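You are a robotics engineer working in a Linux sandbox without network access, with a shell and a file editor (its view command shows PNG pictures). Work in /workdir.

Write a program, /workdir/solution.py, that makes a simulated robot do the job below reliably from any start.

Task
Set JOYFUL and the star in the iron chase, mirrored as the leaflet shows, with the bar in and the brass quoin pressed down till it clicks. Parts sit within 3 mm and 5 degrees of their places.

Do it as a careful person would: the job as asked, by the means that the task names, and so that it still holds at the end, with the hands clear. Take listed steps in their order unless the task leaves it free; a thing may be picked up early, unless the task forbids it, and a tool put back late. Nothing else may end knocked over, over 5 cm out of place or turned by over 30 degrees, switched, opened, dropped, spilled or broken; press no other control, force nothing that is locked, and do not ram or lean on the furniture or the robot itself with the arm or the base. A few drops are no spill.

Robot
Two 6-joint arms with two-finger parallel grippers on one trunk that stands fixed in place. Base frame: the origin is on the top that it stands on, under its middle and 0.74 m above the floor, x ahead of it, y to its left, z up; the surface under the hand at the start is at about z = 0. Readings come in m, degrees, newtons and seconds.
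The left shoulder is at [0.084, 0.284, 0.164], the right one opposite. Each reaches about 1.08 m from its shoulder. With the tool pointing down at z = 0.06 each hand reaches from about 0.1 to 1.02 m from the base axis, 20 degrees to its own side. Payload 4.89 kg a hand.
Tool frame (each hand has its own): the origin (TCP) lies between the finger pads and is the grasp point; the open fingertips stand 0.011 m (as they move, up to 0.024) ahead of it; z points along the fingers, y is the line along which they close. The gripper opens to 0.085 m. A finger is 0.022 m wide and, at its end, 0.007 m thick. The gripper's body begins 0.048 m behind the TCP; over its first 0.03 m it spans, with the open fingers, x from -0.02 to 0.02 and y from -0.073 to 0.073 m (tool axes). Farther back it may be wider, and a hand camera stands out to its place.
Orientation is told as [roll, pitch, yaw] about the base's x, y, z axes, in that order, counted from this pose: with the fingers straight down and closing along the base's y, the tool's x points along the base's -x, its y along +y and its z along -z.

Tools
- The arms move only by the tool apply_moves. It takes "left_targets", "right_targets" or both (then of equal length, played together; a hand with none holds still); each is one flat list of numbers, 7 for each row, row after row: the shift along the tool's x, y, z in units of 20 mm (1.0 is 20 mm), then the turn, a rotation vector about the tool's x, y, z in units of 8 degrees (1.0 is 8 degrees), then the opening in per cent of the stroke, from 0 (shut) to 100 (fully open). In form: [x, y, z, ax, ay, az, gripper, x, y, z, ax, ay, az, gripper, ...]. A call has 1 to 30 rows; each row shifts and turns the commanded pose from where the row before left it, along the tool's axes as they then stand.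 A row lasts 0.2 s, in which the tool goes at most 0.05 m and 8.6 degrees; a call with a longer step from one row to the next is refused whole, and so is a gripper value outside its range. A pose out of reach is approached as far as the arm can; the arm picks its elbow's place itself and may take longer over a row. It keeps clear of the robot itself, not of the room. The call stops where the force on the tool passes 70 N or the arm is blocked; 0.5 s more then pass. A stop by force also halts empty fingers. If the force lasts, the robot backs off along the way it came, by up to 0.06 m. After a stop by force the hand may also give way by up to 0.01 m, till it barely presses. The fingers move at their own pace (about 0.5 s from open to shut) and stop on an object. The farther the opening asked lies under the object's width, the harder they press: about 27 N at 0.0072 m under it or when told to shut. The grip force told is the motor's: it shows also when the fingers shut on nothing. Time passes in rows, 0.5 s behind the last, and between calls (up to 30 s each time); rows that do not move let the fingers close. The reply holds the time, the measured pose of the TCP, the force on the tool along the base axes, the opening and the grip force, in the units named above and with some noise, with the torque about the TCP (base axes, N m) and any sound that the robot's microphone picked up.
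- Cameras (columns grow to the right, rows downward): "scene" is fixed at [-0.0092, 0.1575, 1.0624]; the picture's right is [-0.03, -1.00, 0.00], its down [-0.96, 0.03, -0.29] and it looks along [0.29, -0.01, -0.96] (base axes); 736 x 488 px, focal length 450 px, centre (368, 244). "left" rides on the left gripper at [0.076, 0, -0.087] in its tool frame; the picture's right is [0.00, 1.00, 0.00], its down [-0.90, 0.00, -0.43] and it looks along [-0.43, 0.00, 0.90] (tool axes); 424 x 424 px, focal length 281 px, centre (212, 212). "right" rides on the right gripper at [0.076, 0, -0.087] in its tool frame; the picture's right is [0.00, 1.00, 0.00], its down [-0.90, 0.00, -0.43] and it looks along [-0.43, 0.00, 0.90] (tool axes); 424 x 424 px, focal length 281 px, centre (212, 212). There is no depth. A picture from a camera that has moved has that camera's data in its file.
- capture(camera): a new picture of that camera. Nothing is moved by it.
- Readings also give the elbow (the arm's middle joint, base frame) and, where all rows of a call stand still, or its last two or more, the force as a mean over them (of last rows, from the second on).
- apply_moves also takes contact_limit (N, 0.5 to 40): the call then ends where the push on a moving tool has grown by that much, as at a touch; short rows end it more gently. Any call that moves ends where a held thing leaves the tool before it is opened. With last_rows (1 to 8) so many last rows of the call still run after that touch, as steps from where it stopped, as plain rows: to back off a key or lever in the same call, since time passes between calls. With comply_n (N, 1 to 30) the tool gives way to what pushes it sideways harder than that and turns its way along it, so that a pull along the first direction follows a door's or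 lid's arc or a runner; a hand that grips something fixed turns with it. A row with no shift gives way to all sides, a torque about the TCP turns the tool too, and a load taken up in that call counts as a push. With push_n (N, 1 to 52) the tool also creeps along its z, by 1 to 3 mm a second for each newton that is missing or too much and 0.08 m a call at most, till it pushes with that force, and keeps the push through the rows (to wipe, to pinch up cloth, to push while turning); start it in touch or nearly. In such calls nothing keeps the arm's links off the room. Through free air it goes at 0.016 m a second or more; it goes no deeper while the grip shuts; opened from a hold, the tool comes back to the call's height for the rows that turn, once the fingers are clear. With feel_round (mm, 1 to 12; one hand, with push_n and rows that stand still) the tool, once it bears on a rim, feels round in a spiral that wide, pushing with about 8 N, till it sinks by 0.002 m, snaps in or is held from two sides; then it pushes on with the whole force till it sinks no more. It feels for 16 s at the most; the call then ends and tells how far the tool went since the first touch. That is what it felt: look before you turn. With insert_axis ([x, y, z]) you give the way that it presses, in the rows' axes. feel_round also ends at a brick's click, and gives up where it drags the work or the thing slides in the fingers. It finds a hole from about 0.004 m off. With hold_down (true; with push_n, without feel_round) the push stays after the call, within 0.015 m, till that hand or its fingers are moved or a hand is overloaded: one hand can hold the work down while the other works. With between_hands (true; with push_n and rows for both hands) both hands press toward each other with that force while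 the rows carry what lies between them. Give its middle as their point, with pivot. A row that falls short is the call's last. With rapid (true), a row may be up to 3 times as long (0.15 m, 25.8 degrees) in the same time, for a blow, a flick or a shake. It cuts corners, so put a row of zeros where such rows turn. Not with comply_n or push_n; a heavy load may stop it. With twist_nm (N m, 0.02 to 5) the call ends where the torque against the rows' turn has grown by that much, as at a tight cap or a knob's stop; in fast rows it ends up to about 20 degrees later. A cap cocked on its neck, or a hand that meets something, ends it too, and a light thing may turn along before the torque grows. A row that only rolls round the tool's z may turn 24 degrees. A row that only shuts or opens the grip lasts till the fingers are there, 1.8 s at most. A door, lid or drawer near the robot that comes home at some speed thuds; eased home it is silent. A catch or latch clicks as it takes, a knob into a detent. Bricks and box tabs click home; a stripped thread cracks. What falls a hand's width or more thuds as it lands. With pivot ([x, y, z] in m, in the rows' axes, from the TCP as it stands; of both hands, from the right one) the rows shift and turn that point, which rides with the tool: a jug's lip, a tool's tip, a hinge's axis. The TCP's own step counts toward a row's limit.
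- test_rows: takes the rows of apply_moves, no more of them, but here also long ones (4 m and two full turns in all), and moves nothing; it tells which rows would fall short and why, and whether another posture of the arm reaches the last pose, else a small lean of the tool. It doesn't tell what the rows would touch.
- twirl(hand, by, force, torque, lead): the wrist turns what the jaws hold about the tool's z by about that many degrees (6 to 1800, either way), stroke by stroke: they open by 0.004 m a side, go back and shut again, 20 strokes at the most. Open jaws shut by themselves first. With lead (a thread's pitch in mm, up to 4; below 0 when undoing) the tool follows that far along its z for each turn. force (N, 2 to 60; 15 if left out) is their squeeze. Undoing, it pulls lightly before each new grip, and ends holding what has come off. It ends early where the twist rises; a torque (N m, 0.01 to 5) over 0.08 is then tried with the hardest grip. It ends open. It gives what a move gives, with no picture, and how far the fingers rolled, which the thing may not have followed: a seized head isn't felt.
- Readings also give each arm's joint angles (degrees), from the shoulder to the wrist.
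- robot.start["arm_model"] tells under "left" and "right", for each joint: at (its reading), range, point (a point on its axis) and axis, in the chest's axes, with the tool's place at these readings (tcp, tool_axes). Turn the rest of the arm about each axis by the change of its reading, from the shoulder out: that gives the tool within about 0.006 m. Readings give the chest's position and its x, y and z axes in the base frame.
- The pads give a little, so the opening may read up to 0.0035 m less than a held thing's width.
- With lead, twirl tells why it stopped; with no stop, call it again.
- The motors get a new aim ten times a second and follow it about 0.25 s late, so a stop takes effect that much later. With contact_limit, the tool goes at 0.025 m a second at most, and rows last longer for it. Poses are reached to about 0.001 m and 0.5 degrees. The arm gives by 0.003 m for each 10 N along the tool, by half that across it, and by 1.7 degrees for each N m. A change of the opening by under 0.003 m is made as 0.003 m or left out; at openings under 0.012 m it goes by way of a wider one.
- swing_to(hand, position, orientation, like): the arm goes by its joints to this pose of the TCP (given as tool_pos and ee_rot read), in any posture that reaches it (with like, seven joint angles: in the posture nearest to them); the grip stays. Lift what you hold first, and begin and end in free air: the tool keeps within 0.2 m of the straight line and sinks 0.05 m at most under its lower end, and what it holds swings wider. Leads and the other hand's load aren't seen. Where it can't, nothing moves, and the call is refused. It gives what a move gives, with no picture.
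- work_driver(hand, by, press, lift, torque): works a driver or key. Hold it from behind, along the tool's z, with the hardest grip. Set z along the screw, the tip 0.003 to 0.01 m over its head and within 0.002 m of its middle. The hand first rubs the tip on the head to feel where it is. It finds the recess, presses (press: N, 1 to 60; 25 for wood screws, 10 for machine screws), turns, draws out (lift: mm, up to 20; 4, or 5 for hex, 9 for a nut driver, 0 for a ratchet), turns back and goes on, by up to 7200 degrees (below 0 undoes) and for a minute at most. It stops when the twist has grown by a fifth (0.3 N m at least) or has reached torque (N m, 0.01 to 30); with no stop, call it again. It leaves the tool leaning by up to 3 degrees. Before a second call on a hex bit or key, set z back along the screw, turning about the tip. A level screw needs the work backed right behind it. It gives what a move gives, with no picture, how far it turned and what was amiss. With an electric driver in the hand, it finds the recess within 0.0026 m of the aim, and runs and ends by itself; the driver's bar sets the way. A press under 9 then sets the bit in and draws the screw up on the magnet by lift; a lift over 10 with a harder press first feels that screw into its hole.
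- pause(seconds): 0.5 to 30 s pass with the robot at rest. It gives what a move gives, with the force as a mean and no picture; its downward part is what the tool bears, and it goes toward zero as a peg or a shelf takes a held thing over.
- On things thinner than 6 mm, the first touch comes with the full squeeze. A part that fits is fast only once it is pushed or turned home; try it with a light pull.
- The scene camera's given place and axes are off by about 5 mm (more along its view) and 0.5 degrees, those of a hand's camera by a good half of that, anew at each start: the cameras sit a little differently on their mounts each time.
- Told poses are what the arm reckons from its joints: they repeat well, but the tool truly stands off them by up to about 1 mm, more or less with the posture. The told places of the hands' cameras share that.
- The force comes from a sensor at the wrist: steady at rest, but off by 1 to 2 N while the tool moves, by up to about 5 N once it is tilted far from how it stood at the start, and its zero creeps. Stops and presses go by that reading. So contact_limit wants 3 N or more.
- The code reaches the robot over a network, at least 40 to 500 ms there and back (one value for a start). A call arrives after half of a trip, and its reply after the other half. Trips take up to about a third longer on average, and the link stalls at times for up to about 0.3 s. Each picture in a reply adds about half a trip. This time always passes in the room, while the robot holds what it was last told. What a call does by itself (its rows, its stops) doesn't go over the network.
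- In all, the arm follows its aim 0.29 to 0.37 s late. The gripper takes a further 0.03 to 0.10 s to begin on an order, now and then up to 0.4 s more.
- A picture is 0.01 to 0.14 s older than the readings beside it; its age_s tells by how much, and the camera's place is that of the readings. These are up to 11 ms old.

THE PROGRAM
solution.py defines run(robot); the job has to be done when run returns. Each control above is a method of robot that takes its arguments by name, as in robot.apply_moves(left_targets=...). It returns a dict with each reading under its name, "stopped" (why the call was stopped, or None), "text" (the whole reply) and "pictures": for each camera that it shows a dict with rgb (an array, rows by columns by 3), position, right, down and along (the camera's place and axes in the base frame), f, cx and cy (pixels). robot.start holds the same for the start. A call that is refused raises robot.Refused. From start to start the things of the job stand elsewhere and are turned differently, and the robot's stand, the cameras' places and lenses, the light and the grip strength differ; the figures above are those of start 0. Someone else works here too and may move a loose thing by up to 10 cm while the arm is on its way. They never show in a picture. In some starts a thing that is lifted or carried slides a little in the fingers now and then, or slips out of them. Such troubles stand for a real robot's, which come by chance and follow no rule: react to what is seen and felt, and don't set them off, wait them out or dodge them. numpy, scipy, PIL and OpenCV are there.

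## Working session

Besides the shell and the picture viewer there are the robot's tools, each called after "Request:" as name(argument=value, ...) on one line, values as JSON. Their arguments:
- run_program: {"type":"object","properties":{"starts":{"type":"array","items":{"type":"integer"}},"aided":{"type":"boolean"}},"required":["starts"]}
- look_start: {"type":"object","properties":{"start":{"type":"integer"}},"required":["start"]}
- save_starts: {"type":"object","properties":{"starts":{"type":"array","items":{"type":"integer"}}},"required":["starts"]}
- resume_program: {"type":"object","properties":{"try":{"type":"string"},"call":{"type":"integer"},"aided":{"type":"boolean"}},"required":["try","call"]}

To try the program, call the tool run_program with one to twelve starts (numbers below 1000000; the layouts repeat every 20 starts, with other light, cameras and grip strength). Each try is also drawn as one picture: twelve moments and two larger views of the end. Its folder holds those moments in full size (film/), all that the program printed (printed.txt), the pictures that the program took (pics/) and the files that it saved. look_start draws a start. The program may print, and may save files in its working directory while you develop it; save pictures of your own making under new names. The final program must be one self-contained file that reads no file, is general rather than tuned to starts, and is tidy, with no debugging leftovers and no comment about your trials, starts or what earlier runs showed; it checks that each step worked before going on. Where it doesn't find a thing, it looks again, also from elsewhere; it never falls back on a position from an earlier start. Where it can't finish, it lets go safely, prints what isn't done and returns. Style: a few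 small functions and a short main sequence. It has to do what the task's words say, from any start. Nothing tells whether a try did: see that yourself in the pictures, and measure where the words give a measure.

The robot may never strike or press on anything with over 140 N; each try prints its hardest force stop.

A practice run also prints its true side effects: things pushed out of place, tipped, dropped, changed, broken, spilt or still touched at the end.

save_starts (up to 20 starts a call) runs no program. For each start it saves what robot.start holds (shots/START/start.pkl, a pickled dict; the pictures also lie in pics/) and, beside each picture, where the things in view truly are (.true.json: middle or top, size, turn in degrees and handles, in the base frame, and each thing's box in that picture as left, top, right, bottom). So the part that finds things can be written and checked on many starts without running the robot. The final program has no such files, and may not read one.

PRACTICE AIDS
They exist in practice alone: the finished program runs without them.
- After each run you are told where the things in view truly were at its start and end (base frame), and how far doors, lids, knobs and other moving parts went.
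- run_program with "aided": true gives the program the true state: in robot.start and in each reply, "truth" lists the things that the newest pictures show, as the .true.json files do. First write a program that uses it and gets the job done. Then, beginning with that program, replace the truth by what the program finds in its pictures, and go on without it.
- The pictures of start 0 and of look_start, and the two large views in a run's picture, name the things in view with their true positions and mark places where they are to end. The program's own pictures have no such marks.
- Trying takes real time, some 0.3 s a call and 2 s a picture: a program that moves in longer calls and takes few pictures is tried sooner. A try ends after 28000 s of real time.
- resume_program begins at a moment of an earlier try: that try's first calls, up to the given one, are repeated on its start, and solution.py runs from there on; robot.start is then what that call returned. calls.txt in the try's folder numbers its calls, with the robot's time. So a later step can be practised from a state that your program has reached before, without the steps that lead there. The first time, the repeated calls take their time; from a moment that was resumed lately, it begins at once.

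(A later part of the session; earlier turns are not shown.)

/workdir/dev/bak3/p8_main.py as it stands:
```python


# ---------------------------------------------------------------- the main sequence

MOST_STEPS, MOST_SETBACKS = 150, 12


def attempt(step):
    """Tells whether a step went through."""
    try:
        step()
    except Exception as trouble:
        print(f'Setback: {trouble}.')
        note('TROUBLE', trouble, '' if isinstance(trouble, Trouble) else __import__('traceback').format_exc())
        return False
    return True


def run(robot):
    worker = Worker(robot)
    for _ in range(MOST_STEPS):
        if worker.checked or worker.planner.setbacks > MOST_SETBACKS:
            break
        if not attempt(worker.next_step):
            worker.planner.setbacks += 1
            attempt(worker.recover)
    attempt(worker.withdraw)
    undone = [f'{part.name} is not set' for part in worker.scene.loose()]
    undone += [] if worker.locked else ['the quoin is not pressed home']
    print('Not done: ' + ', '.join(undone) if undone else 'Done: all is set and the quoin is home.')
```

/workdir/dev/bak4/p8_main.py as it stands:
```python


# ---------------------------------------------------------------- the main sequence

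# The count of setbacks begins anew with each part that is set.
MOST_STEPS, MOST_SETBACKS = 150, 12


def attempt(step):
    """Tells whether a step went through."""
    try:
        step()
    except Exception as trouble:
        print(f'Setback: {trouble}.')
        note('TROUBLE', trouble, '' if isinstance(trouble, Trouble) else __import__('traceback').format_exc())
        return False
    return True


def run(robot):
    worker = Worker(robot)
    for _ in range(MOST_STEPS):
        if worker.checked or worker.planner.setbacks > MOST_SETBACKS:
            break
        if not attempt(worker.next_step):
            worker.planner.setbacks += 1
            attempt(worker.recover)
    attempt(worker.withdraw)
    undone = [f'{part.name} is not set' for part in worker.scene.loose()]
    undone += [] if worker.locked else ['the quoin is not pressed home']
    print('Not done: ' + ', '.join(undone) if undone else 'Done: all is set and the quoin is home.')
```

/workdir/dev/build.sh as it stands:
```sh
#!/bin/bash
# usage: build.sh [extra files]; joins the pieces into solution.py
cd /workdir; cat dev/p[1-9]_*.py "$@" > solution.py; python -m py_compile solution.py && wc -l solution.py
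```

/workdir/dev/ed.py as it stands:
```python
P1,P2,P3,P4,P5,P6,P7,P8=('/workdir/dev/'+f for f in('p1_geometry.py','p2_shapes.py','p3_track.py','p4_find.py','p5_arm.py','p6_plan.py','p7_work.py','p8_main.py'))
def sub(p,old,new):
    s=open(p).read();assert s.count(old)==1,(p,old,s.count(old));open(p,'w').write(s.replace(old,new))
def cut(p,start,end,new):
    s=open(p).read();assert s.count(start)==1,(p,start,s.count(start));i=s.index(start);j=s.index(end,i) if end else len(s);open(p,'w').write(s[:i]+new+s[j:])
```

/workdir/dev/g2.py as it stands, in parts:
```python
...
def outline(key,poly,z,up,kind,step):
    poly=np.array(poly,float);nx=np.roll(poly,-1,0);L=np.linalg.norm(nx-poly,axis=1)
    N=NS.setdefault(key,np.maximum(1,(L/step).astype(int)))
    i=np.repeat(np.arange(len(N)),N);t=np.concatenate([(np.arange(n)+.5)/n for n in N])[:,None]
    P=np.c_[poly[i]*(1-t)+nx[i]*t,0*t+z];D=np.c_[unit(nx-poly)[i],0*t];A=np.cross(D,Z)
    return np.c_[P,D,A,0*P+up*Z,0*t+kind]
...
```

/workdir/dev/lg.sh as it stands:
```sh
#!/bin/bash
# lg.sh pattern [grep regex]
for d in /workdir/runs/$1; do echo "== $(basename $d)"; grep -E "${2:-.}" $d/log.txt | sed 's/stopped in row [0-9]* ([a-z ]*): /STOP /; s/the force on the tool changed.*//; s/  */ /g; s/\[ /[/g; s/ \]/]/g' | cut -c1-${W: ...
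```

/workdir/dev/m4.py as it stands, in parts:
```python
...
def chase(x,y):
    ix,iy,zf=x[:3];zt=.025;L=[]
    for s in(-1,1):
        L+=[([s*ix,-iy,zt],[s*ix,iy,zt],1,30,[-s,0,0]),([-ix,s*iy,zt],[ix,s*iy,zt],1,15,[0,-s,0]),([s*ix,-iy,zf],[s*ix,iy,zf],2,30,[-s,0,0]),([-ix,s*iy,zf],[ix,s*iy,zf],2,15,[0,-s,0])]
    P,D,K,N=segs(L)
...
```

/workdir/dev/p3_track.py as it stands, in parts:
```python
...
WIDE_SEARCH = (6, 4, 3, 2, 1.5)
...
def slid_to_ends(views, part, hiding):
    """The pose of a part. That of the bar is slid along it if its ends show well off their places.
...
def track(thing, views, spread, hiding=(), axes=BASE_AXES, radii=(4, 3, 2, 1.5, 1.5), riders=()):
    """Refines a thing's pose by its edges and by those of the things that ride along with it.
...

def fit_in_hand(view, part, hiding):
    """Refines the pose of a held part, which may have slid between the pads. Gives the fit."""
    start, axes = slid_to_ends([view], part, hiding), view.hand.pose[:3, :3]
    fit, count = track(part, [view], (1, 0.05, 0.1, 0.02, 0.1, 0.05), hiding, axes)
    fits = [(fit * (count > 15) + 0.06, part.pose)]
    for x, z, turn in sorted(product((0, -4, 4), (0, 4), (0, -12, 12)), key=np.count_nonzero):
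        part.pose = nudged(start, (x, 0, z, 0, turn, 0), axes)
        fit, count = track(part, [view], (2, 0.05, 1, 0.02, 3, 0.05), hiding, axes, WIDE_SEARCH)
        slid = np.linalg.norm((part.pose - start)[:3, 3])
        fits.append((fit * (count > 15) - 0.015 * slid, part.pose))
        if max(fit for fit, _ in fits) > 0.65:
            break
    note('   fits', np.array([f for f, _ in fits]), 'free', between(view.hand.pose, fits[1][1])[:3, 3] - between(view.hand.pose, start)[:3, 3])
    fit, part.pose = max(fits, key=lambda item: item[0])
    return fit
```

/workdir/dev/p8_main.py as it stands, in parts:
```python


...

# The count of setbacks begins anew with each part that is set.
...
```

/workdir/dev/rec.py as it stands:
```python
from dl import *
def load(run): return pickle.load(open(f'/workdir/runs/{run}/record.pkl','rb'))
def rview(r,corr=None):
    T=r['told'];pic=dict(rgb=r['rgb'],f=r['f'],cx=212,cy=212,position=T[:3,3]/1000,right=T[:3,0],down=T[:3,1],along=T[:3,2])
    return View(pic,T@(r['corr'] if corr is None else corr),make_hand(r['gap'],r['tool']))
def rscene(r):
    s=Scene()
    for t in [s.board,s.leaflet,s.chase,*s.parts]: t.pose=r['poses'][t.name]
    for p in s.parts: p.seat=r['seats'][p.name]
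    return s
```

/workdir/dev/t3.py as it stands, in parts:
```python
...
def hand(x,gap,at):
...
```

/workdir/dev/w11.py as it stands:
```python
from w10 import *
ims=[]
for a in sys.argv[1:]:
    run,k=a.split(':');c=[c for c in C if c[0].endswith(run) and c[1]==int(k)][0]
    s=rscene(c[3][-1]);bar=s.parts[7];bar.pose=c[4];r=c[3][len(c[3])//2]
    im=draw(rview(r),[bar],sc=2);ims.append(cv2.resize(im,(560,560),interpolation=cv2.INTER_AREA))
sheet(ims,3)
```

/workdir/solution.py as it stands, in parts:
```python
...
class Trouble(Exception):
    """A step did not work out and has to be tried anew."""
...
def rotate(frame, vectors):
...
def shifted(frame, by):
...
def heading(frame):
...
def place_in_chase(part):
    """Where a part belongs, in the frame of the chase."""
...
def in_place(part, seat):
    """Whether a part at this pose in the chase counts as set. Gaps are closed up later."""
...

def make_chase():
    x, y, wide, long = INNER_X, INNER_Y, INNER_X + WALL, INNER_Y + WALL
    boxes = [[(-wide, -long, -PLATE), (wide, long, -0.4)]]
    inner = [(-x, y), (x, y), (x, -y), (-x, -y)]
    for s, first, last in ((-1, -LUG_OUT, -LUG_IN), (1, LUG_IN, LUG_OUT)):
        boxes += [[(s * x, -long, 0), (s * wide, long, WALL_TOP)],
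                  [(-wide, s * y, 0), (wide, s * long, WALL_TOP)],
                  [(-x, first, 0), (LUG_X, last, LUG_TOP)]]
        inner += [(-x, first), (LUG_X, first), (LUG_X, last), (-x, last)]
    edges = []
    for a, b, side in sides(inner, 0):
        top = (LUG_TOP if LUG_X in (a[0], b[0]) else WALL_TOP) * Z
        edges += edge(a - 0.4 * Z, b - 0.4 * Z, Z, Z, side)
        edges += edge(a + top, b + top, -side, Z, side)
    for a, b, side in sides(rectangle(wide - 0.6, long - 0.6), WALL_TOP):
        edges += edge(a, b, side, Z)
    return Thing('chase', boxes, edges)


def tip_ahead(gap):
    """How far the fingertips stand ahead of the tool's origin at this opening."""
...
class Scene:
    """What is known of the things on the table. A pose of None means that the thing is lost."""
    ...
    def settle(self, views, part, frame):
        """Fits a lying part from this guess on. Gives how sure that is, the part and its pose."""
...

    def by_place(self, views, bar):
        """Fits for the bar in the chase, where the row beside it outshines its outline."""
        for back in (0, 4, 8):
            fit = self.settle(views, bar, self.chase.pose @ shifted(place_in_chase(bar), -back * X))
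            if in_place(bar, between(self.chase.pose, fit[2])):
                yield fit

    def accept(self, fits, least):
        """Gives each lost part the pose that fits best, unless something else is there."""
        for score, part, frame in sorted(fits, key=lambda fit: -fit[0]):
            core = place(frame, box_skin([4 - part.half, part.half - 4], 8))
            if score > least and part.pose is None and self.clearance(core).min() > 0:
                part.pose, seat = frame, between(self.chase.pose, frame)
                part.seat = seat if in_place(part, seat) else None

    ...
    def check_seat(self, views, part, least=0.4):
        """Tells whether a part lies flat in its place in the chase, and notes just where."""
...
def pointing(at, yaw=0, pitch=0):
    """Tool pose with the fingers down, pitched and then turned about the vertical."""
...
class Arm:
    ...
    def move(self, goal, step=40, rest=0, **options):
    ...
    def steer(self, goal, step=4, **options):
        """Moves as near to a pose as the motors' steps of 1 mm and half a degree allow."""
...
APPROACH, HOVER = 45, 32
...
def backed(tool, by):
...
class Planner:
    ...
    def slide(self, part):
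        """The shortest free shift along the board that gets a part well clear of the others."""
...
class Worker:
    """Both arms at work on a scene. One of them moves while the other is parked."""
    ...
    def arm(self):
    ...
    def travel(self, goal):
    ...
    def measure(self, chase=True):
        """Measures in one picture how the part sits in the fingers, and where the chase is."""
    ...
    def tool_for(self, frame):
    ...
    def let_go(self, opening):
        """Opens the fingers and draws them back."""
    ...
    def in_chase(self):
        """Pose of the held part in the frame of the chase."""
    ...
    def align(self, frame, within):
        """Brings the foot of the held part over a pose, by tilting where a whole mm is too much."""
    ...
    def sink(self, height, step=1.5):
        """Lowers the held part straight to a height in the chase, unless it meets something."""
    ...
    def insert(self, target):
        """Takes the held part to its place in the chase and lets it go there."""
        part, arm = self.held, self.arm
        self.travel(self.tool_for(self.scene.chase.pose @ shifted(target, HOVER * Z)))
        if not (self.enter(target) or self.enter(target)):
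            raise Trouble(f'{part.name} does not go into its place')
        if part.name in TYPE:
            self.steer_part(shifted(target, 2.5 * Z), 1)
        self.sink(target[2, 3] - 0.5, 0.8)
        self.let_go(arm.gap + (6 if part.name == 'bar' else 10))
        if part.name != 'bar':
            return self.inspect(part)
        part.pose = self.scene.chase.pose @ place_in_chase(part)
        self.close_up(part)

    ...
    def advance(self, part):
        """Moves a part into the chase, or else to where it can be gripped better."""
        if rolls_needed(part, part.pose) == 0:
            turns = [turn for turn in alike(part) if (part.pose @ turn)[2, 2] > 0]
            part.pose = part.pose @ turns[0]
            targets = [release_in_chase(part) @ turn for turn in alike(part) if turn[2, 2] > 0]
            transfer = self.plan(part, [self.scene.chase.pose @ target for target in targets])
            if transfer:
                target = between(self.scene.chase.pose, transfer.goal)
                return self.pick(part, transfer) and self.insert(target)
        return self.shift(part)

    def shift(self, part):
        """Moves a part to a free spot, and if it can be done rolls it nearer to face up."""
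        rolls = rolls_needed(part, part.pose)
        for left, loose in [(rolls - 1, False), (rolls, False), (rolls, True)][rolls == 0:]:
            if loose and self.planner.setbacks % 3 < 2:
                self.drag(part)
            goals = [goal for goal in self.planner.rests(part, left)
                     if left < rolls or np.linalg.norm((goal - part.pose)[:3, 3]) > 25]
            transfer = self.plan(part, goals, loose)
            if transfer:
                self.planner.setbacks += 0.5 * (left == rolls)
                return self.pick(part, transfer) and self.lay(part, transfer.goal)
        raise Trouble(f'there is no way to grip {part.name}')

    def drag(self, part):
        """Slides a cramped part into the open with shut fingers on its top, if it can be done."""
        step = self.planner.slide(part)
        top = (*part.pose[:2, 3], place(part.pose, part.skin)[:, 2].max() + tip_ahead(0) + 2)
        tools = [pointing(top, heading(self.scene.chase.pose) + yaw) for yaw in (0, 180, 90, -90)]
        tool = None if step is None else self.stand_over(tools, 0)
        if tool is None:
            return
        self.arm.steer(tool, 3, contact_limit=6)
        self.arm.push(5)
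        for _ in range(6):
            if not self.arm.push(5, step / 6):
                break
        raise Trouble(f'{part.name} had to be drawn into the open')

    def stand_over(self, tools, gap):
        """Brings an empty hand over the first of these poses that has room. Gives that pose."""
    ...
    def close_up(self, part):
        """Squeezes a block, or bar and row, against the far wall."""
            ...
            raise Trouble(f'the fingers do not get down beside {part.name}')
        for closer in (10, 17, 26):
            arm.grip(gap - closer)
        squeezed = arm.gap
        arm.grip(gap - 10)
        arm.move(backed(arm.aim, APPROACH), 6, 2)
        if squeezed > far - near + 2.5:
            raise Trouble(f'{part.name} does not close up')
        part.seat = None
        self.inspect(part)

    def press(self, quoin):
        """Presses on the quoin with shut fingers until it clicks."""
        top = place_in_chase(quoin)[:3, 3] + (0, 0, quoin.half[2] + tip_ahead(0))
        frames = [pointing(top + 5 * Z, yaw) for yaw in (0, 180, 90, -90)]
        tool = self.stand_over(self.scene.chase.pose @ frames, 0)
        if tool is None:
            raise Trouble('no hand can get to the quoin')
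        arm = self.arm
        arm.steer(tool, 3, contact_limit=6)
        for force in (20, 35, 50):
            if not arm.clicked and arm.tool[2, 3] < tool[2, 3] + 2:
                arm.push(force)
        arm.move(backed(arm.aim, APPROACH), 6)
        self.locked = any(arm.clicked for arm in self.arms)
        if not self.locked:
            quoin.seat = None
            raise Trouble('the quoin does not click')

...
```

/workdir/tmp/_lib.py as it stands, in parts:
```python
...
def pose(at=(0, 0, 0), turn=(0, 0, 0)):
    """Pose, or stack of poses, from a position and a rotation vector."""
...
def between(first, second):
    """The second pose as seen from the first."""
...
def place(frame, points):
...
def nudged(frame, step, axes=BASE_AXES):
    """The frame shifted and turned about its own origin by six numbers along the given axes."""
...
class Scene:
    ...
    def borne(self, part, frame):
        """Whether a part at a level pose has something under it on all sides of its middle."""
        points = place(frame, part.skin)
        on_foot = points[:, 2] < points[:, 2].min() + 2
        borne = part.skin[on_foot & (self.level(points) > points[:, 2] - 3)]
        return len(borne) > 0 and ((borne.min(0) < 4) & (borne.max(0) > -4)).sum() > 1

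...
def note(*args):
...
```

```bash
cd /workdir/dev; export OMP_NUM_THREADS=1; cat > e5.py <<'E'
from ed import *
cut(P3,"def fit_in_hand(",None,'''def fit_in_hand(view, part, hiding):
    """Refines the pose of a held part, which may have slid between the pads. Gives the fit.

    The bar fits fairly well after any slide, so for it all guesses are tried.
    """
    start, axes, is_bar = part.pose, view.hand.pose[:3, :3], part.name == 'bar'
    fit, count = track(part, [view], (1, 0.05, 0.1, 0.02, 0.1, 0.05), hiding, axes)
    tried, frames = [(fit * (count > 15), count, 0.06)], [part.pose]
    shifts, turns = ([0], range(-12, 13, 4)) if is_bar else ((0, -4, 4), (0, -12, 12))
    for x, z, turn in sorted(product(shifts, (0, 4), turns), key=np.count_nonzero):
        part.pose = nudged(start, (x, 0, z, 0, turn, 0), axes)
        part.pose = slid_to_ends([view], part, hiding)
        fit, count = track(part, [view], (2, 0.05, 1, 0.02, 3, 0.05), hiding, axes, WIDE_SEARCH)
        slid = np.linalg.norm((part.pose - start)[:3, 3])
        tried.append((fit * (count > 15), count, -0.5 * slid / part.size.max()))
        frames.append(part.pose)
        fits, counts, odds = np.transpose(tried)
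        scores = fits * (counts / max(1, *counts)) ** is_bar + odds
        if scores.max() > 0.65 and not is_bar:
            break
    note('   fits', scores, 'free', between(view.hand.pose, frames[1])[:3, 3] - between(view.hand.pose, start)[:3, 3])
    part.pose = frames[scores.argmax()]
    return scores.max()
''')
E
python e5.py; time python w15.py | sed 's/  */ /g; s/\. / /g; s/-0 /0 /g' | awk '{print}' | cut -c1-130
```

```text
028_start25 81 fit 0.92 moved [0 0 0.] dy [0 0 0 0 0 0 0 0 0 0 0 0 0 0.] dturn [ 0 0 0 0 0 0 0 0 0 0 0 0 0 -0.]
028_start46 74 fit 0.62 moved [ 0 0 -0.] dy [ 0 0 0 1 7 -3 4 -2 3 -2 3 -1 -1 2.] dturn [0 0 0 0 -2 0 -1 0 -1 0 -1 0 0 -1.]
028_start49 133 fit 0.86 moved [0 0 0.] dy [ 0 0 0 0 0 0 0 0 0 0 0 0 0 -0.] dturn [ 0 0 0 0 0 0 0 0 0 0 0 0 0 1.]
028_start50 68 fit 0.74 moved [0 -0.1 0.4] dy [0 0 0 0 0 0 0 0 0 0 0 0 0 0.] dturn [ 0 0 0 0 0 0 0 0 0 0 0 0 0 -1.]
028_start51 72 fit 0.76 moved [0.2 0.9 0 ] dy [ 0 0 0 0 0 0 0 -2 0 -2 0 0 -1 -1.] dturn [0 0 0 0 0 0 0 1 0 1 0 1 2 4.]
028_start52 41 fit 0.87 moved [ 0 -0.5 0.7] dy [0 0 0 0 0 0 0 0 0 0 0 0 0 0.] dturn [ 0 0 0 0 0 0 0 0 0 0 0 0 0 -0.]
028_start53 55 fit 0.92 moved [ 0.1 0.8 -0.1] dy [ 0 0 0 0 0 0 0 0 0 0 0 0 0 -0.] dturn [0 0 0 0 0 0 0 0 0 0 0 0 0 0.]
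029_start100 45 fit 0.67 moved [0 0 -0.] dy [0 0 -2 -2 -2 -2 -2 0 -2 0 -2 -2 -2 -2.] dturn [0 0 0 0 0 0 0 0 0 0 0 0 1 0.]
029_start101 49 fit 0.71 moved [ 0 0 -0.] dy [ 0 0 0 0 0 0 0 0 0 0 0 0 0 -0.] dturn [0 0 -1 0 -1 1 -1 -3 0 -1 0 0 -1 -1.]
029_start102 41 fit 0.97 moved [ 0 -0.1 0.1] dy [0 0 0 0 0 0 0 0 0 0 0 0 0 3.] dturn [ 0 0 0 0 0 0 0 0 0 0 0 0 0 -2.]
029_start103 75 fit 0.99 moved [0 0.1 -0.1] dy [ 0 0 0 0 0 0 0 0 0 0 0 0 3 4.] dturn [0 0 0 0 0 0 0 0 0 0 0 -1 -1 -2.]
029_start104 41 fit 0.94 moved [-0.1 0.7 0.1] dy [0 0 0 0 0 0 0 0 0 0 0 0 0 0.] dturn [0 0 0 0 0 0 0 0 0 0 0 0 0 -0.]
029_start105 45 fit 0.84 moved [0 0.1 0.1] dy [ 0 0 0 0 0 0 0 0 0 0 0 0 0 -0.] dturn [ 0 0 0 0 0 0 0 0 0 0 0 0 0 1.]
029_start106 45 fit 0.64 moved [ 0.2 0.1 0 ] dy [ 0 0 1 -3 1 1 3 0 0 0 0 0 1 1.] dturn [0 0 0 0 0 0 -1 0 0 0 0 0 0 -0.]
029_start107 54 fit 0.77 moved [0 0 0.] dy [0 0 0 0 0 0 0 0 0 0 0 0 0 0.] dturn [ 0 0 0 -1 0 -1 0 0 0 0 0 0 0 2.]
029_start108 41 fit 0.91 moved [0 0 -0.] dy [0 0 0 0 0 0 0 0 0 0 0 0 0 0.] dturn [0 0 0 0 0 0 0 0 0 0 0 0 0 -1.]
029_start109 41 fit 0.90 moved [-0.1 0.6 0 ] dy [0 0 0 0 0 0 0 0 0 0 0 0 0 0.] dturn [0 0 0 0 0 0 0 0 0 0 0 0 0 -0.]
030_start110 63 fit 0.91 moved [-0.1 0.6 0 ] dy [ 0 0 0 0 0 0 0 0 0 0 0 0 0 0.] dturn [0 0 0 0 0 0 0 0 0 0 0 0 0 -1.]
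030_start111 50 fit 0.91 moved [-0.1 1.1 -0.1] dy [0 0 0 0 0 0 0 0 0 0 0 0 0 0.] dturn [ 0 0 0 0 0 0 0 0 0 0 0 0 0 1.]
030_start112 41 fit 0.94 moved [ 0.2 -2.1 0.8] dy [0 0 0 0 0 0 0 0 0 0 0 0 0 0.] dturn [ 0 0 0 0 0 0 0 0 0 0 0 0 0 -0.]
030_start113 66 fit 0.67 moved [0 0 0.] dy [0 0 0 0 0 0 0 0 0 0 0 0 0 -3.] dturn [ 0 0 0 0 0 0 0 0 0 0 0 0 0 2.]
030_start114 41 fit 0.74 moved [-0.2 1 -0.1] dy [0 0 0 0 0 0 0 0 0 0 0 0 0 0.] dturn [ 0 0 0 0 0 0 0 0 0 0 0 0 0 -0.]
030_start115 43 fit 0.94 moved [-0.1 0.6 -0.1] dy [0 0 0 0 0 0 0 0 0 0 0 0 0 0.] dturn [ 0 0 0 0 0 -1 0 0 0 0 0 0 0 2.]
030_start116 41 fit 0.77 moved [0 0 0.] dy [ 0 0 0 0 0 0 -1 0 0 0 0 0 -2 -1.] dturn [ 0 1 0 0 1 0 2 0 1 0 1 0 0 1.]
030_start117 47 fit 0.73 moved [0 0 0.] dy [ 0 0 0 0 0 0 0 0 0 0 0 0 0 0.] dturn [0 0 0 0 0 0 3 2 2 0 2 2 2 2.]
030_start118 41 fit 0.73 moved [0 0.1 0 ] dy [0 0 0 0 0 0 0 0 0 0 0 0 0 0.] dturn [0 0 0 0 0 0 0 0 0 0 0 0 0 0.]
030_start123 43 fit 0.91 moved [0.1 0.7 0 ] dy [0 0 0 0 0 0 0 0 0 0 0 0 0 -0.] dturn [ 0 0 0 0 0 0 0 0 0 0 0 0 0 1.]
030_start130 51 fit 0.82 moved [0 0.1 0.1] dy [0 0 0 0 0 0 0 0 0 0 0 0 0 -0.] dturn [ 0 0 0 0 0 0 0 0 0 0 0 0 0 -1.]
030_start131 59 fit 0.92 moved [-0.1 0.8 -0.2] dy [0 0 0 0 0 0 0 0 0 0 0 0 0 4.] dturn [ 0 0 0 0 0 0 0 0 0 0 0 0 0 -2.]
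030_start131 60 fit 0.77 moved [-0.1 0.8 -0.9] dy [0 0 0 0 0 0 0 0 0 0 0 0 0 0.] dturn [ 0 0 0 0 0 0 0 0 0 0 0 0 0 -0.]
031_start200 47 fit 0.66 moved [ 0.1 0.7 -0.1] dy [0 0 0 0 0 0 0 0 0 0 0 0 0 -0.] dturn [ 0 0 0 0 0 0 0 0 0 0 0 1 0 1.]
031_start201 47 fit 0.78 moved [0 -0.1 -0.1] dy [0 0 0 0 0 0 0 0 0 0 0 0 0 -0.] dturn [0 0 0 0 0 0 0 0 0 0 0 1 0 1.]
031_start203 54 fit 0.80 moved [2.7 0 0 ] dy [ 0 0 0 0 0 0 0 0 0 0 0 0 0 -0.] dturn [ 0 0 0 0 0 0 0 0 0 0 0 0 0 1.]
031_start206 45 fit 0.80 moved [0 0 -0.] dy [0 0 0 0 0 0 0 0 0 0 0 0 0 0.] dturn [0 0 0 0 0 0 0 0 0 0 0 0 0 0.]
031_start208 43 fit 0.96 moved [0 0.4 -0.4] dy [0 0 0 0 0 0 0 0 0 0 0 0 0 0.] dturn [ 0 0 0 0 0 0 0 0 0 0 0 0 0 -0.]
031_start210 48 fit 0.88 moved [-0.1 0.6 -0.2] dy [0 0 0 0 0 0 0 0 0 0 0 0 0 0.] dturn [ 0 0 0 0 0 0 0 0 0 0 0 0 0 -0.]
031_start211 54 fit 0.92 moved [ 0.1 0.8 0 ] dy [ 0 0 0 0 0 0 0 0 0 0 0 0 0 -2.] dturn [0 0 0 0 0 0 0 0 0 0 0 0 0 1.]
031_start213 41 fit 0.79 moved [0 0 -0.] dy [0 0 0 0 0 0 0 0 0 0 0 0 0 -0.] dturn [0 0 0 0 0 0 0 0 0 0 0 0 0 0.]
031_start214 46 fit 0.79 moved [0 0.8 -1 ] dy [0 0 0 0 0 0 0 0 0 0 0 1 0 0.] dturn [ 0 0 0 0 0 0 0 0 0 0 0 -2 0 -1.]
031_start215 45 fit 0.93 moved [0 1 -1.2] dy [0 0 0 0 0 0 0 0 0 0 0 0 0 0.] dturn [ 0 0 0 0 0 0 0 0 0 0 0 0 0 -0.]
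031_start217 41 fit 0.92 moved [0 0.3 -0.1] dy [0 0 0 0 0 0 0 0 0 0 0 0 0 0.] dturn [ 0 0 0 0 0 0 0 0 0 0 0 0 0 -1.]
031_start218 41 fit 0.86 moved [0.1 0.7 0.1] dy [ 0 0 0 0 0 0 0 0 0 0 0 0 0 -0.] dturn [0 0 0 0 0 0 0 0 0 0 0 0 0 -0.]
[0 0 1 2 2 2 3 2 2 2 2 1 3 7] [0 0 0 0 1 0 2 2 1 0 1 2 2 8] 42
real	2m43.749s
user	2m42.920s
sys	0m0.202s
```

```bash
cd /workdir/dev; export OMP_NUM_THREADS=1; cat > e5.py <<'E'
from ed import *
cut(P3,"def fit_in_hand(",None,'''def fit_in_hand(view, part, hiding):
    """Refines the pose of a held part, which may have slid between the pads. Gives the fit.

    The bar fits fairly well after any slide, most of all with its ends out of sight. So for it all
    guesses are tried, and those that show few edges rank lower.
    """
    start, axes, is_bar = part.pose, view.hand.pose[:3, :3], part.name == 'bar'
    fit, count = track(part, [view], (1, 0.05, 0.1, 0.02, 0.1, 0.05), hiding, axes)
    fits = [(fit * (count > 15) + 0.06, count, part.pose)]
    shifts, turns = ([0], range(-12, 13, 4)) if is_bar else ((0, -4, 4), (0, -12, 12))
    for x, z, turn in sorted(product(shifts, (0, 4), turns), key=np.count_nonzero):
        part.pose = nudged(start, (x, 0, z, 0, turn, 0), axes)
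        part.pose = slid_to_ends([view], part, hiding)
        fit, count = track(part, [view], (2, 0.05, 1, 0.02, 3, 0.05), hiding, axes, WIDE_SEARCH)
        slid = np.linalg.norm((part.pose - start)[:3, 3]) / part.size.max()
        fits.append((fit * (count > 15) - slid / 2, count, part.pose))
        if not is_bar and max(fit for fit, _, _ in fits) > 0.65:
            break
    note('   fits', np.array([f for f, _, _ in fits]), 'free', between(view.hand.pose, fits[1][2])[:3, 3] - between(view.hand.pose, start)[:3, 3])
    fit, _, part.pose = max(fits, key=lambda item: item[0] * min(1, item[1] / 54) ** is_bar)
    return fit
''')
E
python e5.py; time python w15.py | sed 's/  */ /g; s/\. / /g; s/-0 /0 /g' | grep -E "dy \[[^]]*[2-9]|^\[|fit 0\.[0-7]" | cut -c1-130
```

```text
028_start46 74 fit 0.99 moved [ 0 0 -0.] dy [ 0 0 0 1 -2 -3 0 -1 -7 -1 -7 -1 -1 -2.] dturn [0 0 0 0 0 0 0 0 1 0 1 0 0 0.]
028_start51 72 fit 0.93 moved [0.2 0.9 0 ] dy [ 0 0 0 0 0 0 0 -2 0 -2 0 0 -1 -1.] dturn [0 0 0 0 0 0 0 1 0 1 0 1 2 4.]
029_start102 41 fit 0.97 moved [ 0 -0.1 0.1] dy [0 0 0 0 0 0 0 0 0 0 0 0 0 3.] dturn [ 0 0 0 0 0 0 0 0 0 0 0 0 0 -2.]
029_start103 75 fit 0.99 moved [0 0.1 -0.1] dy [ 0 0 0 0 0 0 0 0 0 0 0 0 3 4.] dturn [0 0 0 0 0 0 0 0 0 0 0 -1 -1 -2.]
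029_start106 45 fit 1.02 moved [ 0.2 0.1 0 ] dy [ 0 0 -1 -3 0 1 -1 0 0 0 0 0 -3 -1.] dturn [0 0 0 0 0 0 0 0 0 0 0 0 0 0.]
030_start113 66 fit 1.04 moved [0 0 0.] dy [0 0 0 0 0 0 0 0 0 0 0 0 0 -3.] dturn [ 0 0 0 0 0 0 0 0 0 0 0 0 0 2.]
030_start116 41 fit 0.98 moved [0 0 0.] dy [ 0 0 0 0 0 0 -1 0 0 0 0 0 -2 -1.] dturn [ 0 0 0 0 1 0 2 0 0 0 0 0 0 1.]
030_start131 59 fit 0.96 moved [-0.1 0.8 -0.2] dy [0 0 0 0 0 0 0 0 0 0 0 0 0 4.] dturn [ 0 0 0 0 0 0 0 0 0 0 0 0 0 -2.]
031_start211 54 fit 0.94 moved [ 0.1 0.8 0 ] dy [ 0 0 0 0 0 0 0 0 0 0 0 0 0 -2.] dturn [0 0 0 0 0 0 0 0 0 0 0 0 0 1.]
[0 0 0 1 1 1 0 1 1 1 1 0 3 6] [0 0 0 0 0 0 1 1 0 0 0 1 1 8] 42
real	2m47.425s
user	2m45.459s
sys	0m0.254s
```

```bash
cd /workdir/dev; export OMP_NUM_THREADS=1; cat > e5.py <<'E'
from ed import *
sub(P2,'''def make_chase():''','''def overhang(part, seat):
    """For the bar along its slot with one end on the wall, the shift that drops it in. Else 0."""
    x, y, z = (seat - place_in_chase(part))[:3, 3]
    along_slot = abs(seat[0, 1]) < 0.06 and abs(seat[2, 2]) > 0.95 and -11 < x < 3
    rests_on_wall = part.name == 'bar' and along_slot and 3.5 <= z < 12
    return -np.sign(seat[2, 1] * seat[1, 1]) * (abs(y) + 3) * rests_on_wall


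def make_chase():''')
cut(P4,"    def by_place(","    def accept(",'''    def by_place(self, views, bar):
        """Fits for the bar in its slot, where the row beside it outshines its outline."""
        for back, high_end in product((0, 4, 8), (0, 1, -1)):
            guess = nudged(place_in_chase(bar),
                           (-back, 8 * high_end, 6 * abs(high_end), 4 * high_end, 0, 0))
            fit = self.settle(views, bar, self.chase.pose @ guess)
            seat = between(self.chase.pose, fit[2])
            if in_place(bar, seat) or overhang(bar, seat):
                yield fit

''')
sub(P7,"""        self.sink(target[2, 3] - 0.5, 0.8)
""","""        self.sink(target[2, 3] - 0.5, 0.8)
        if self.in_chase()[2, 3] > target[2, 3] + 4:
            raise Trouble(f'{part.name} does not go down to the floor')
""")
sub(P7,'''        """Moves a part into the chase, or else to where it can be gripped better."""
''','''        """Moves a part into the chase, or else to where it can be gripped better."""
        way_in = overhang(part, between(self.scene.chase.pose, part.pose))
        if way_in and self.planner.setbacks % 3 < 2:
            self.drag(part, rotate(self.scene.chase.pose, way_in * Y))
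''')
sub(P7,"self.drag(part)\n","self.drag(part, self.planner.slide(part))\n")
sub(P7,'''    def drag(self, part):
        """Slides a cramped part into the open with shut fingers on its top, if it can be done."""
        step = self.planner.slide(part)
''','''    def drag(self, part, step):
        """Slides a part by a step with shut fingers on its top, if it can be done."""
''')
sub(P7,"heading(self.scene.chase.pose) + yaw) for yaw in (0, 180, 90, -90)]","heading(self.scene.chase.pose) + yaw) for yaw in (90, -90, 0, 180)]")
sub(P7,"had to be drawn into the open","had to be slid along")
sub(P7,'''        part.seat = None
        self.inspect(part)

''','''        part.seat = None
        self.inspect(part)
        if part.name == 'bar':
            self.feel_over(part)

    def feel_over(self, bar):
        """Checks with shut fingers that the bar stands no higher than it does on the floor."""
        over = place_in_chase(bar)[:3, 3] + (-3, 0, bar.half[2] + tip_ahead(0) + 2)
        tool = self.stand_over(self.scene.chase.pose @ [pointing(over, 90), pointing(over, -90)], 0)
        if tool is not None:
            self.arm.steer(backed(tool, 12))
            before = self.arm.force[2]
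            free = self.arm.steer(tool, 1.5, contact_limit=5) and self.arm.force[2] - before < 4
            note('feel', free, (self.arm.tool - tool)[:3, 3], self.arm.force[2] - before)
            self.arm.move(backed(self.arm.aim, APPROACH), 6)
            if not free:
                bar.seat = None
                raise Trouble('the bar does not lie on the floor')

''')
E
python e5.py; cat > x_bar.py <<'E'


MOST_SETBACKS = 12
_run2 = run


def run(robot):
    import os
    n = len([d for d in os.listdir('/workdir/tmp/count')]); open(f'/workdir/tmp/count/{n}', 'w')
    mode, d = [('lay', 13), ('blind', -3), ('hold', 13), ('lay', -30), ('lay', 3), ('blind', 8), ('hold', -5), ('lay', -6), ('hold', -25), ('lay', 50), ('hold', 3), ('blind', -13)][n % 12]
    state = dict(on=True)
    confirm, insert, inspect = Scene.confirm, Worker.insert, Worker.inspect

    def conf(self, views, part):
        ok = confirm(self, views, part)
        if ok and mode == 'hold' and state['on'] and part.name == 'bar':
            part.pose = part.pose @ pose(d * Y); note('GREMLIN', mode, d)
        return ok

    def ins(self, target):
        part = self.held
        if part.name != 'bar' or not state['on']: return insert(self, target)
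        state['on'] = False
        if mode == 'hold': return insert(self, target)
        note('GREMLIN', mode, d); state['blind'] = mode == 'blind'
        target = shifted(target, d * Y)
        self.travel(self.tool_for(self.scene.chase.pose @ shifted(target, HOVER * Z)))
        self.measure(); self.align(shifted(target, 16 * Z), (.7, .7)); self.sink(target[2, 3] + 5, 1)
        self.let_go(self.arm.gap + 6)
        part.pose = self.scene.chase.pose @ place_in_chase(part)
        self.close_up(part)

    def insp(self, part):
        if state.pop('blind', False):
            try: inspect(self, part); note('GREMLIN inspect passed')
            except Trouble: note('GREMLIN inspect would have caught it')
            part.seat = place_in_chase(part); part.pose = self.scene.chase.pose @ part.seat; self.views = []
            return
        return inspect(self, part)
    Scene.confirm, Worker.insert, Worker.inspect = conf, ins, insp
    _run2(robot)
E
mkdir -p ../tmp/count; cp ../solution.py ../tmp/solution_032.py; cat > w18.py <<'E'
from w10 import *
# the finder on recorded good cases
L.note=lambda *a:None
for run,i,kind,rs,T in C:
    if kind=='hand':continue
    v=[rview(r) for r in rs];s=rscene(rs[-1]);bar=s.parts[7]
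    if kind in('seat','end'):
        bar.pose=T;bar.seat=None if kind=='seat' else bar.seat
        log=[];L.note=lambda *a:log.append(a)
        ok=s.check_seat(v,bar);sc=float(log[0][2].split()[-1])
        if not ok or sc<.75:print(run,i,kind,ok,*log[0][2:])
    else:
        out=[]
        for off in(0,13,-13):
            sc,_,f=s.settle(v,bar,T@pose(off*Y));out.append((sc,between(T,f)[1,3]))
        out=np.array(out)
        if out[:,0].min()<.65 or abs(out[:,1]).max()>1.5:print(run,i,kind,out.T.ravel())
E
python w18.py
```

```text
028_start46 66 far [ 0.4   0.39  0.4   9.   10.    9.  ]
028_start46 67 near [ 0.93  0.65  0.49  0.08 -0.96 -2.99]
028_start49 87 far [ 0.51  0.52  0.52 -0.12 -0.11 -0.12]
028_start49 103 far [0.55 0.55 0.55 0.04 0.04 0.04]
028_start49 148 end True fit 0.72 score 0.72 152 [0.55 0.39 0.  ] free 0.74 [ 0.69  0.32 -0.71] 2.7
028_start50 64 far [ 0.69  0.5   0.67 -0.    0.    2.  ]
028_start50 65 near [ 0.64  0.63  0.59 -0.    3.   -1.  ]
028_start50 78 end True fit 0.69 score 0.69 176 [-0.22 -0.32 -0.  ] free 0.81 [-0.05 -0.52 -0.31] 2.2
028_start51 30 far [0.62 0.62 0.62 0.03 0.03 0.03]
028_start51 66 far [0.63 0.84 0.83 0.03 0.02 0.02]
028_start52 67 end True fit 0.74 score 0.74 158 [-0.2  -0.68  0.  ] free 0.77 [ 0.37 -0.6   0.97] 1.2
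028_start54 51 near [0.54 0.54 0.54 1.21 1.21 1.21]
028_start54 56 far [  0.78   0.2    0.18   0.02  18.   -10.  ]
028_start54 57 near [ 0.96  0.95  0.67  0.03  0.01 -1.98]
028_start54 68 seat True fit 0.68 score 0.68 57 [-1.57  0.53  0.  ] free 0.68 [-1.56  0.54 -0.  ] 0.4
028_start54 75 end True fit 0.70 score 0.70 161 [-0.27 -0.37 -0.  ] free 0.74 [-0.52 -0.25 -0.61] 0.2
029_start103 61 far [ 0.41  0.47  0.41 -0.12 -0.17 -0.09]
029_start104 51 end True fit 0.73 score 0.73 170 [-0.15 -0.43  0.  ] free 0.77 [ 0.42 -0.31  1.22] 1.3
029_start106 55 end True fit 0.71 score 0.71 152 [ 0.   -0.39  0.  ] free 0.74 [ 0.65 -0.2   1.51] 1.4
029_start107 47 far [ 0.61  0.61  0.61 -1.14 -1.14 -1.14]
029_start107 51 near [  0.89   0.88   0.6    0.05   0.01 -13.03]
030_start111 11 far [ 0.67  0.67  0.41  0.01  0.01 -0.2 ]
030_start111 60 end True fit 0.74 score 0.74 151 [-0.29  0.8   0.  ] free 0.83 [0.23 0.49 1.58] 1.5
030_start112 11 far [0.56 0.56 0.56 0.09 0.1  0.1 ]
030_start112 40 near [0.53 0.53 0.53 0.   0.   0.  ]
030_start112 51 end True fit 0.70 score 0.70 176 [-0.18 -0.82  0.  ] free 0.73 [ 0.21 -0.83  0.74] 0.9
030_start114 51 end True fit 0.73 score 0.73 175 [-0.33  0.21  0.  ] free 0.78 [0.12 0.04 0.91] 1.3
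030_start123 11 far [0.86 0.66 0.85 0.01 2.8  0.01]
030_start131 26 far [0.51 0.51 0.49 3.31 3.31 0.54]
030_start131 53 far [0.6  0.6  0.6  0.02 0.02 0.01]
030_start131 58 near [ 0.57  0.57  0.57 -0.    0.   -0.  ]
031_start203 51 near [0.83 0.69 0.83 0.03 4.89 0.04]
031_start203 53 near [0.84 0.95 0.95 0.   2.55 2.55]
031_start210 58 end True fit 0.74 score 0.74 178 [-0.07  0.27  0.  ] free 0.76 [0.27 0.17 0.66] 1.0
031_start214 56 end True fit 0.73 score 0.73 177 [-0.07 -0.83  0.  ] free 0.80 [ 0.48 -0.65  1.2 ] 2.3
031_start215 55 end True fit 0.73 score 0.73 176 [-0.25 -0.54  0.  ] free 0.76 [ 0.08 -0.58  0.65] 0.9
```

```bash
cd /workdir/dev; export OMP_NUM_THREADS=1; python w11.py 030_start112:11 030_start112:40 030_start131:58 028_start54:68 028_start54:51 029_start103:61; W=150 ./lg.sh '030_start112' 'found bar'; W=150 ./lg.sh '030_start131' 'found bar';W=150 ./lg.sh '028_start54' 'found bar|SEAT bar|TROUBLE';W=150 ./lg.sh '029_start103' 'found bar'
```

```text
== 030_start112
 57 found bar 0.81 [419. -168. 20.] 17/2 False
 267 found bar 1.01 [418. -168. 20.] 16/2 False
== 030_start131
 51 found bar 0.78 [448. 16. 9.] 178/0 False
 150 found bar 0.82 [446. 16. 18.] 178/0 False
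 358 found bar 0.61 [447. 15. 17.] 178/0 False
 375 found bar 0.91 [445. 16. 17.] -2/0 False
 383 found bar 0.59 [447. 15. 17.] -2/0 False
 406 found bar 0.68 [448. 16. 9.] 178/0 False
 416 found bar 0.72 [447. 15. 9.] 178/0 False
== 028_start54
 116 found bar 0.73 [455. -267. 9.] 3/0 False
 421 TROUBLE the right arm was stopped: STOP the held thing left the tool; the commanded pose is now the measured one 
 443 found bar 0.79 [455. -267. 9.] 3/0 False
 605 TROUBLE gremlin 
 632 found bar 0.97 [455. -266. 9.] 3/0 False
 702 found bar 0.71 [455. -267. 9.] 3/0 False
 743 TROUBLE bar does not lie where it was seen 
 798 found bar 0.70 [376. -15. 99.] 0/90 False
 822 found bar 1.07 [376. -15. 99.] 2/90 False
 859 found bar 1.10 [375. -55. 18.] 0/0 False
 874 TROUBLE gremlin 
 903 found bar 0.65 [374. -63. 17.] 176/0 False
 917 found bar 0.65 [372. -63. 17.] 176/0 False
 930 TROUBLE the right arm was stopped: STOP the held thing left the tool; the commanded pose is now the measured one 
 947 found bar 0.74 [257. -72. 23.] 1/0 True
 965 SEAT bar fit 0.79 score 0.79 41 [-1.55 0.31 0.] free 0.79 [-1.54 0.32 -0.] 0.2
1040 SEAT bar fit 0.90 score 0.90 98 [-0.54 -0.19 -0.] free 0.86 [-0.72 -0.17 -0.5] 0.6
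== 029_start103
 51 found bar 0.85 [395. -59. 15.] 7/20 False
 278 found bar 0.87 [395. -60. 15.] 7/20 False
 326 found bar 0.87 [395. -59. 15.] 7/20 False
 428 found bar 0.58 [421. -60. 9.] 2/0 False
 470 found bar 0.82 [441. 7. 9.] -178/0 False
 500 found bar 1.01 [440. 7. 9.] -178/0 False
 514 found bar 0.89 [414. 32. 9.] 5/0 False
 554 found bar 0.55 [437. 47. 7.] 32/90 False
 593 found bar 0.83 [438. 83. 9.] 5/0 False
 611 found bar 1.00 [437. 84. 9.] 5/0 False
 628 found bar 1.10 [329. 44. 18.] 180/0 False
```

View /workdir/tmp/a.png

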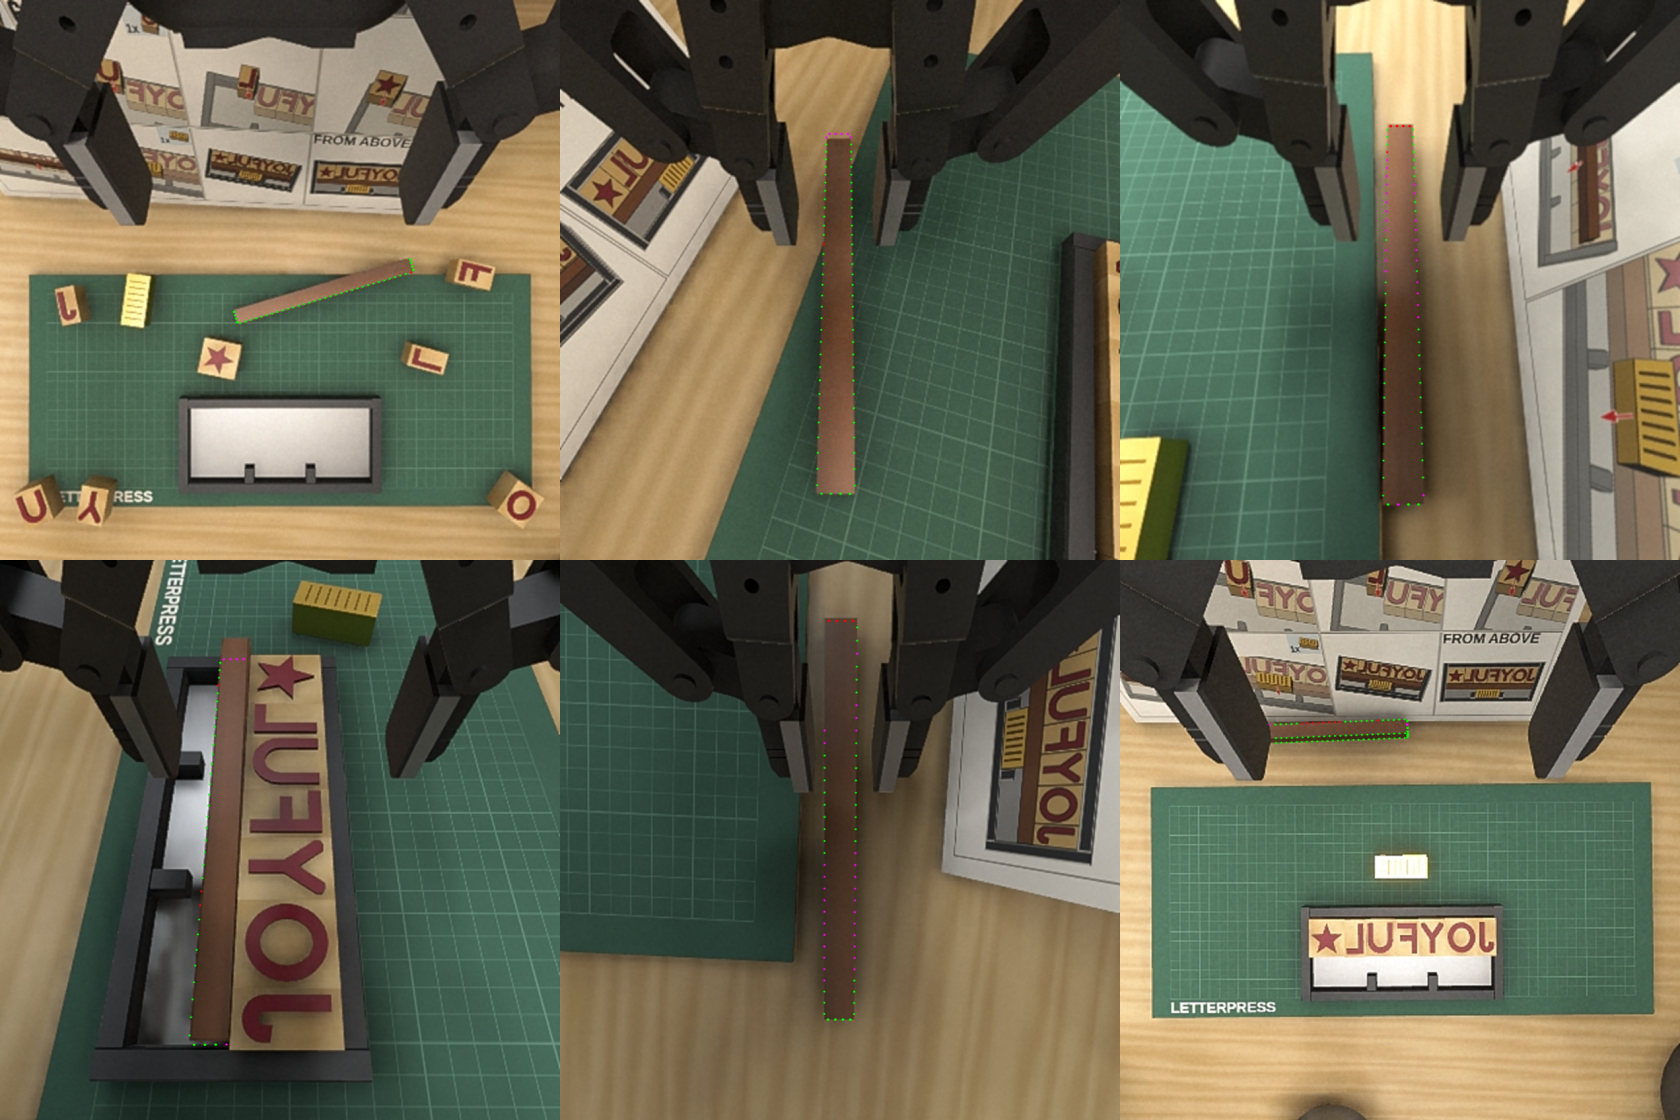

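```bash
cd /workdir/dev; export OMP_NUM_THREADS=1; cat > e5.py <<'E'
from ed import *
sub(P4,"""        points = place(frame, part.skin)
        on_foot = points[:, 2] < points[:, 2].min() + 2
""","""        points, heights = place(frame, part.skin), part.skin @ frame[2, :3].round()
        on_foot = heights < heights.min() + 2
""")
E
python e5.py; rm -f ../tmp/count/*; cd /workdir; bash dev/build.sh dev/x_run.py dev/x_bar.py
```

```text
1907 solution.py
```

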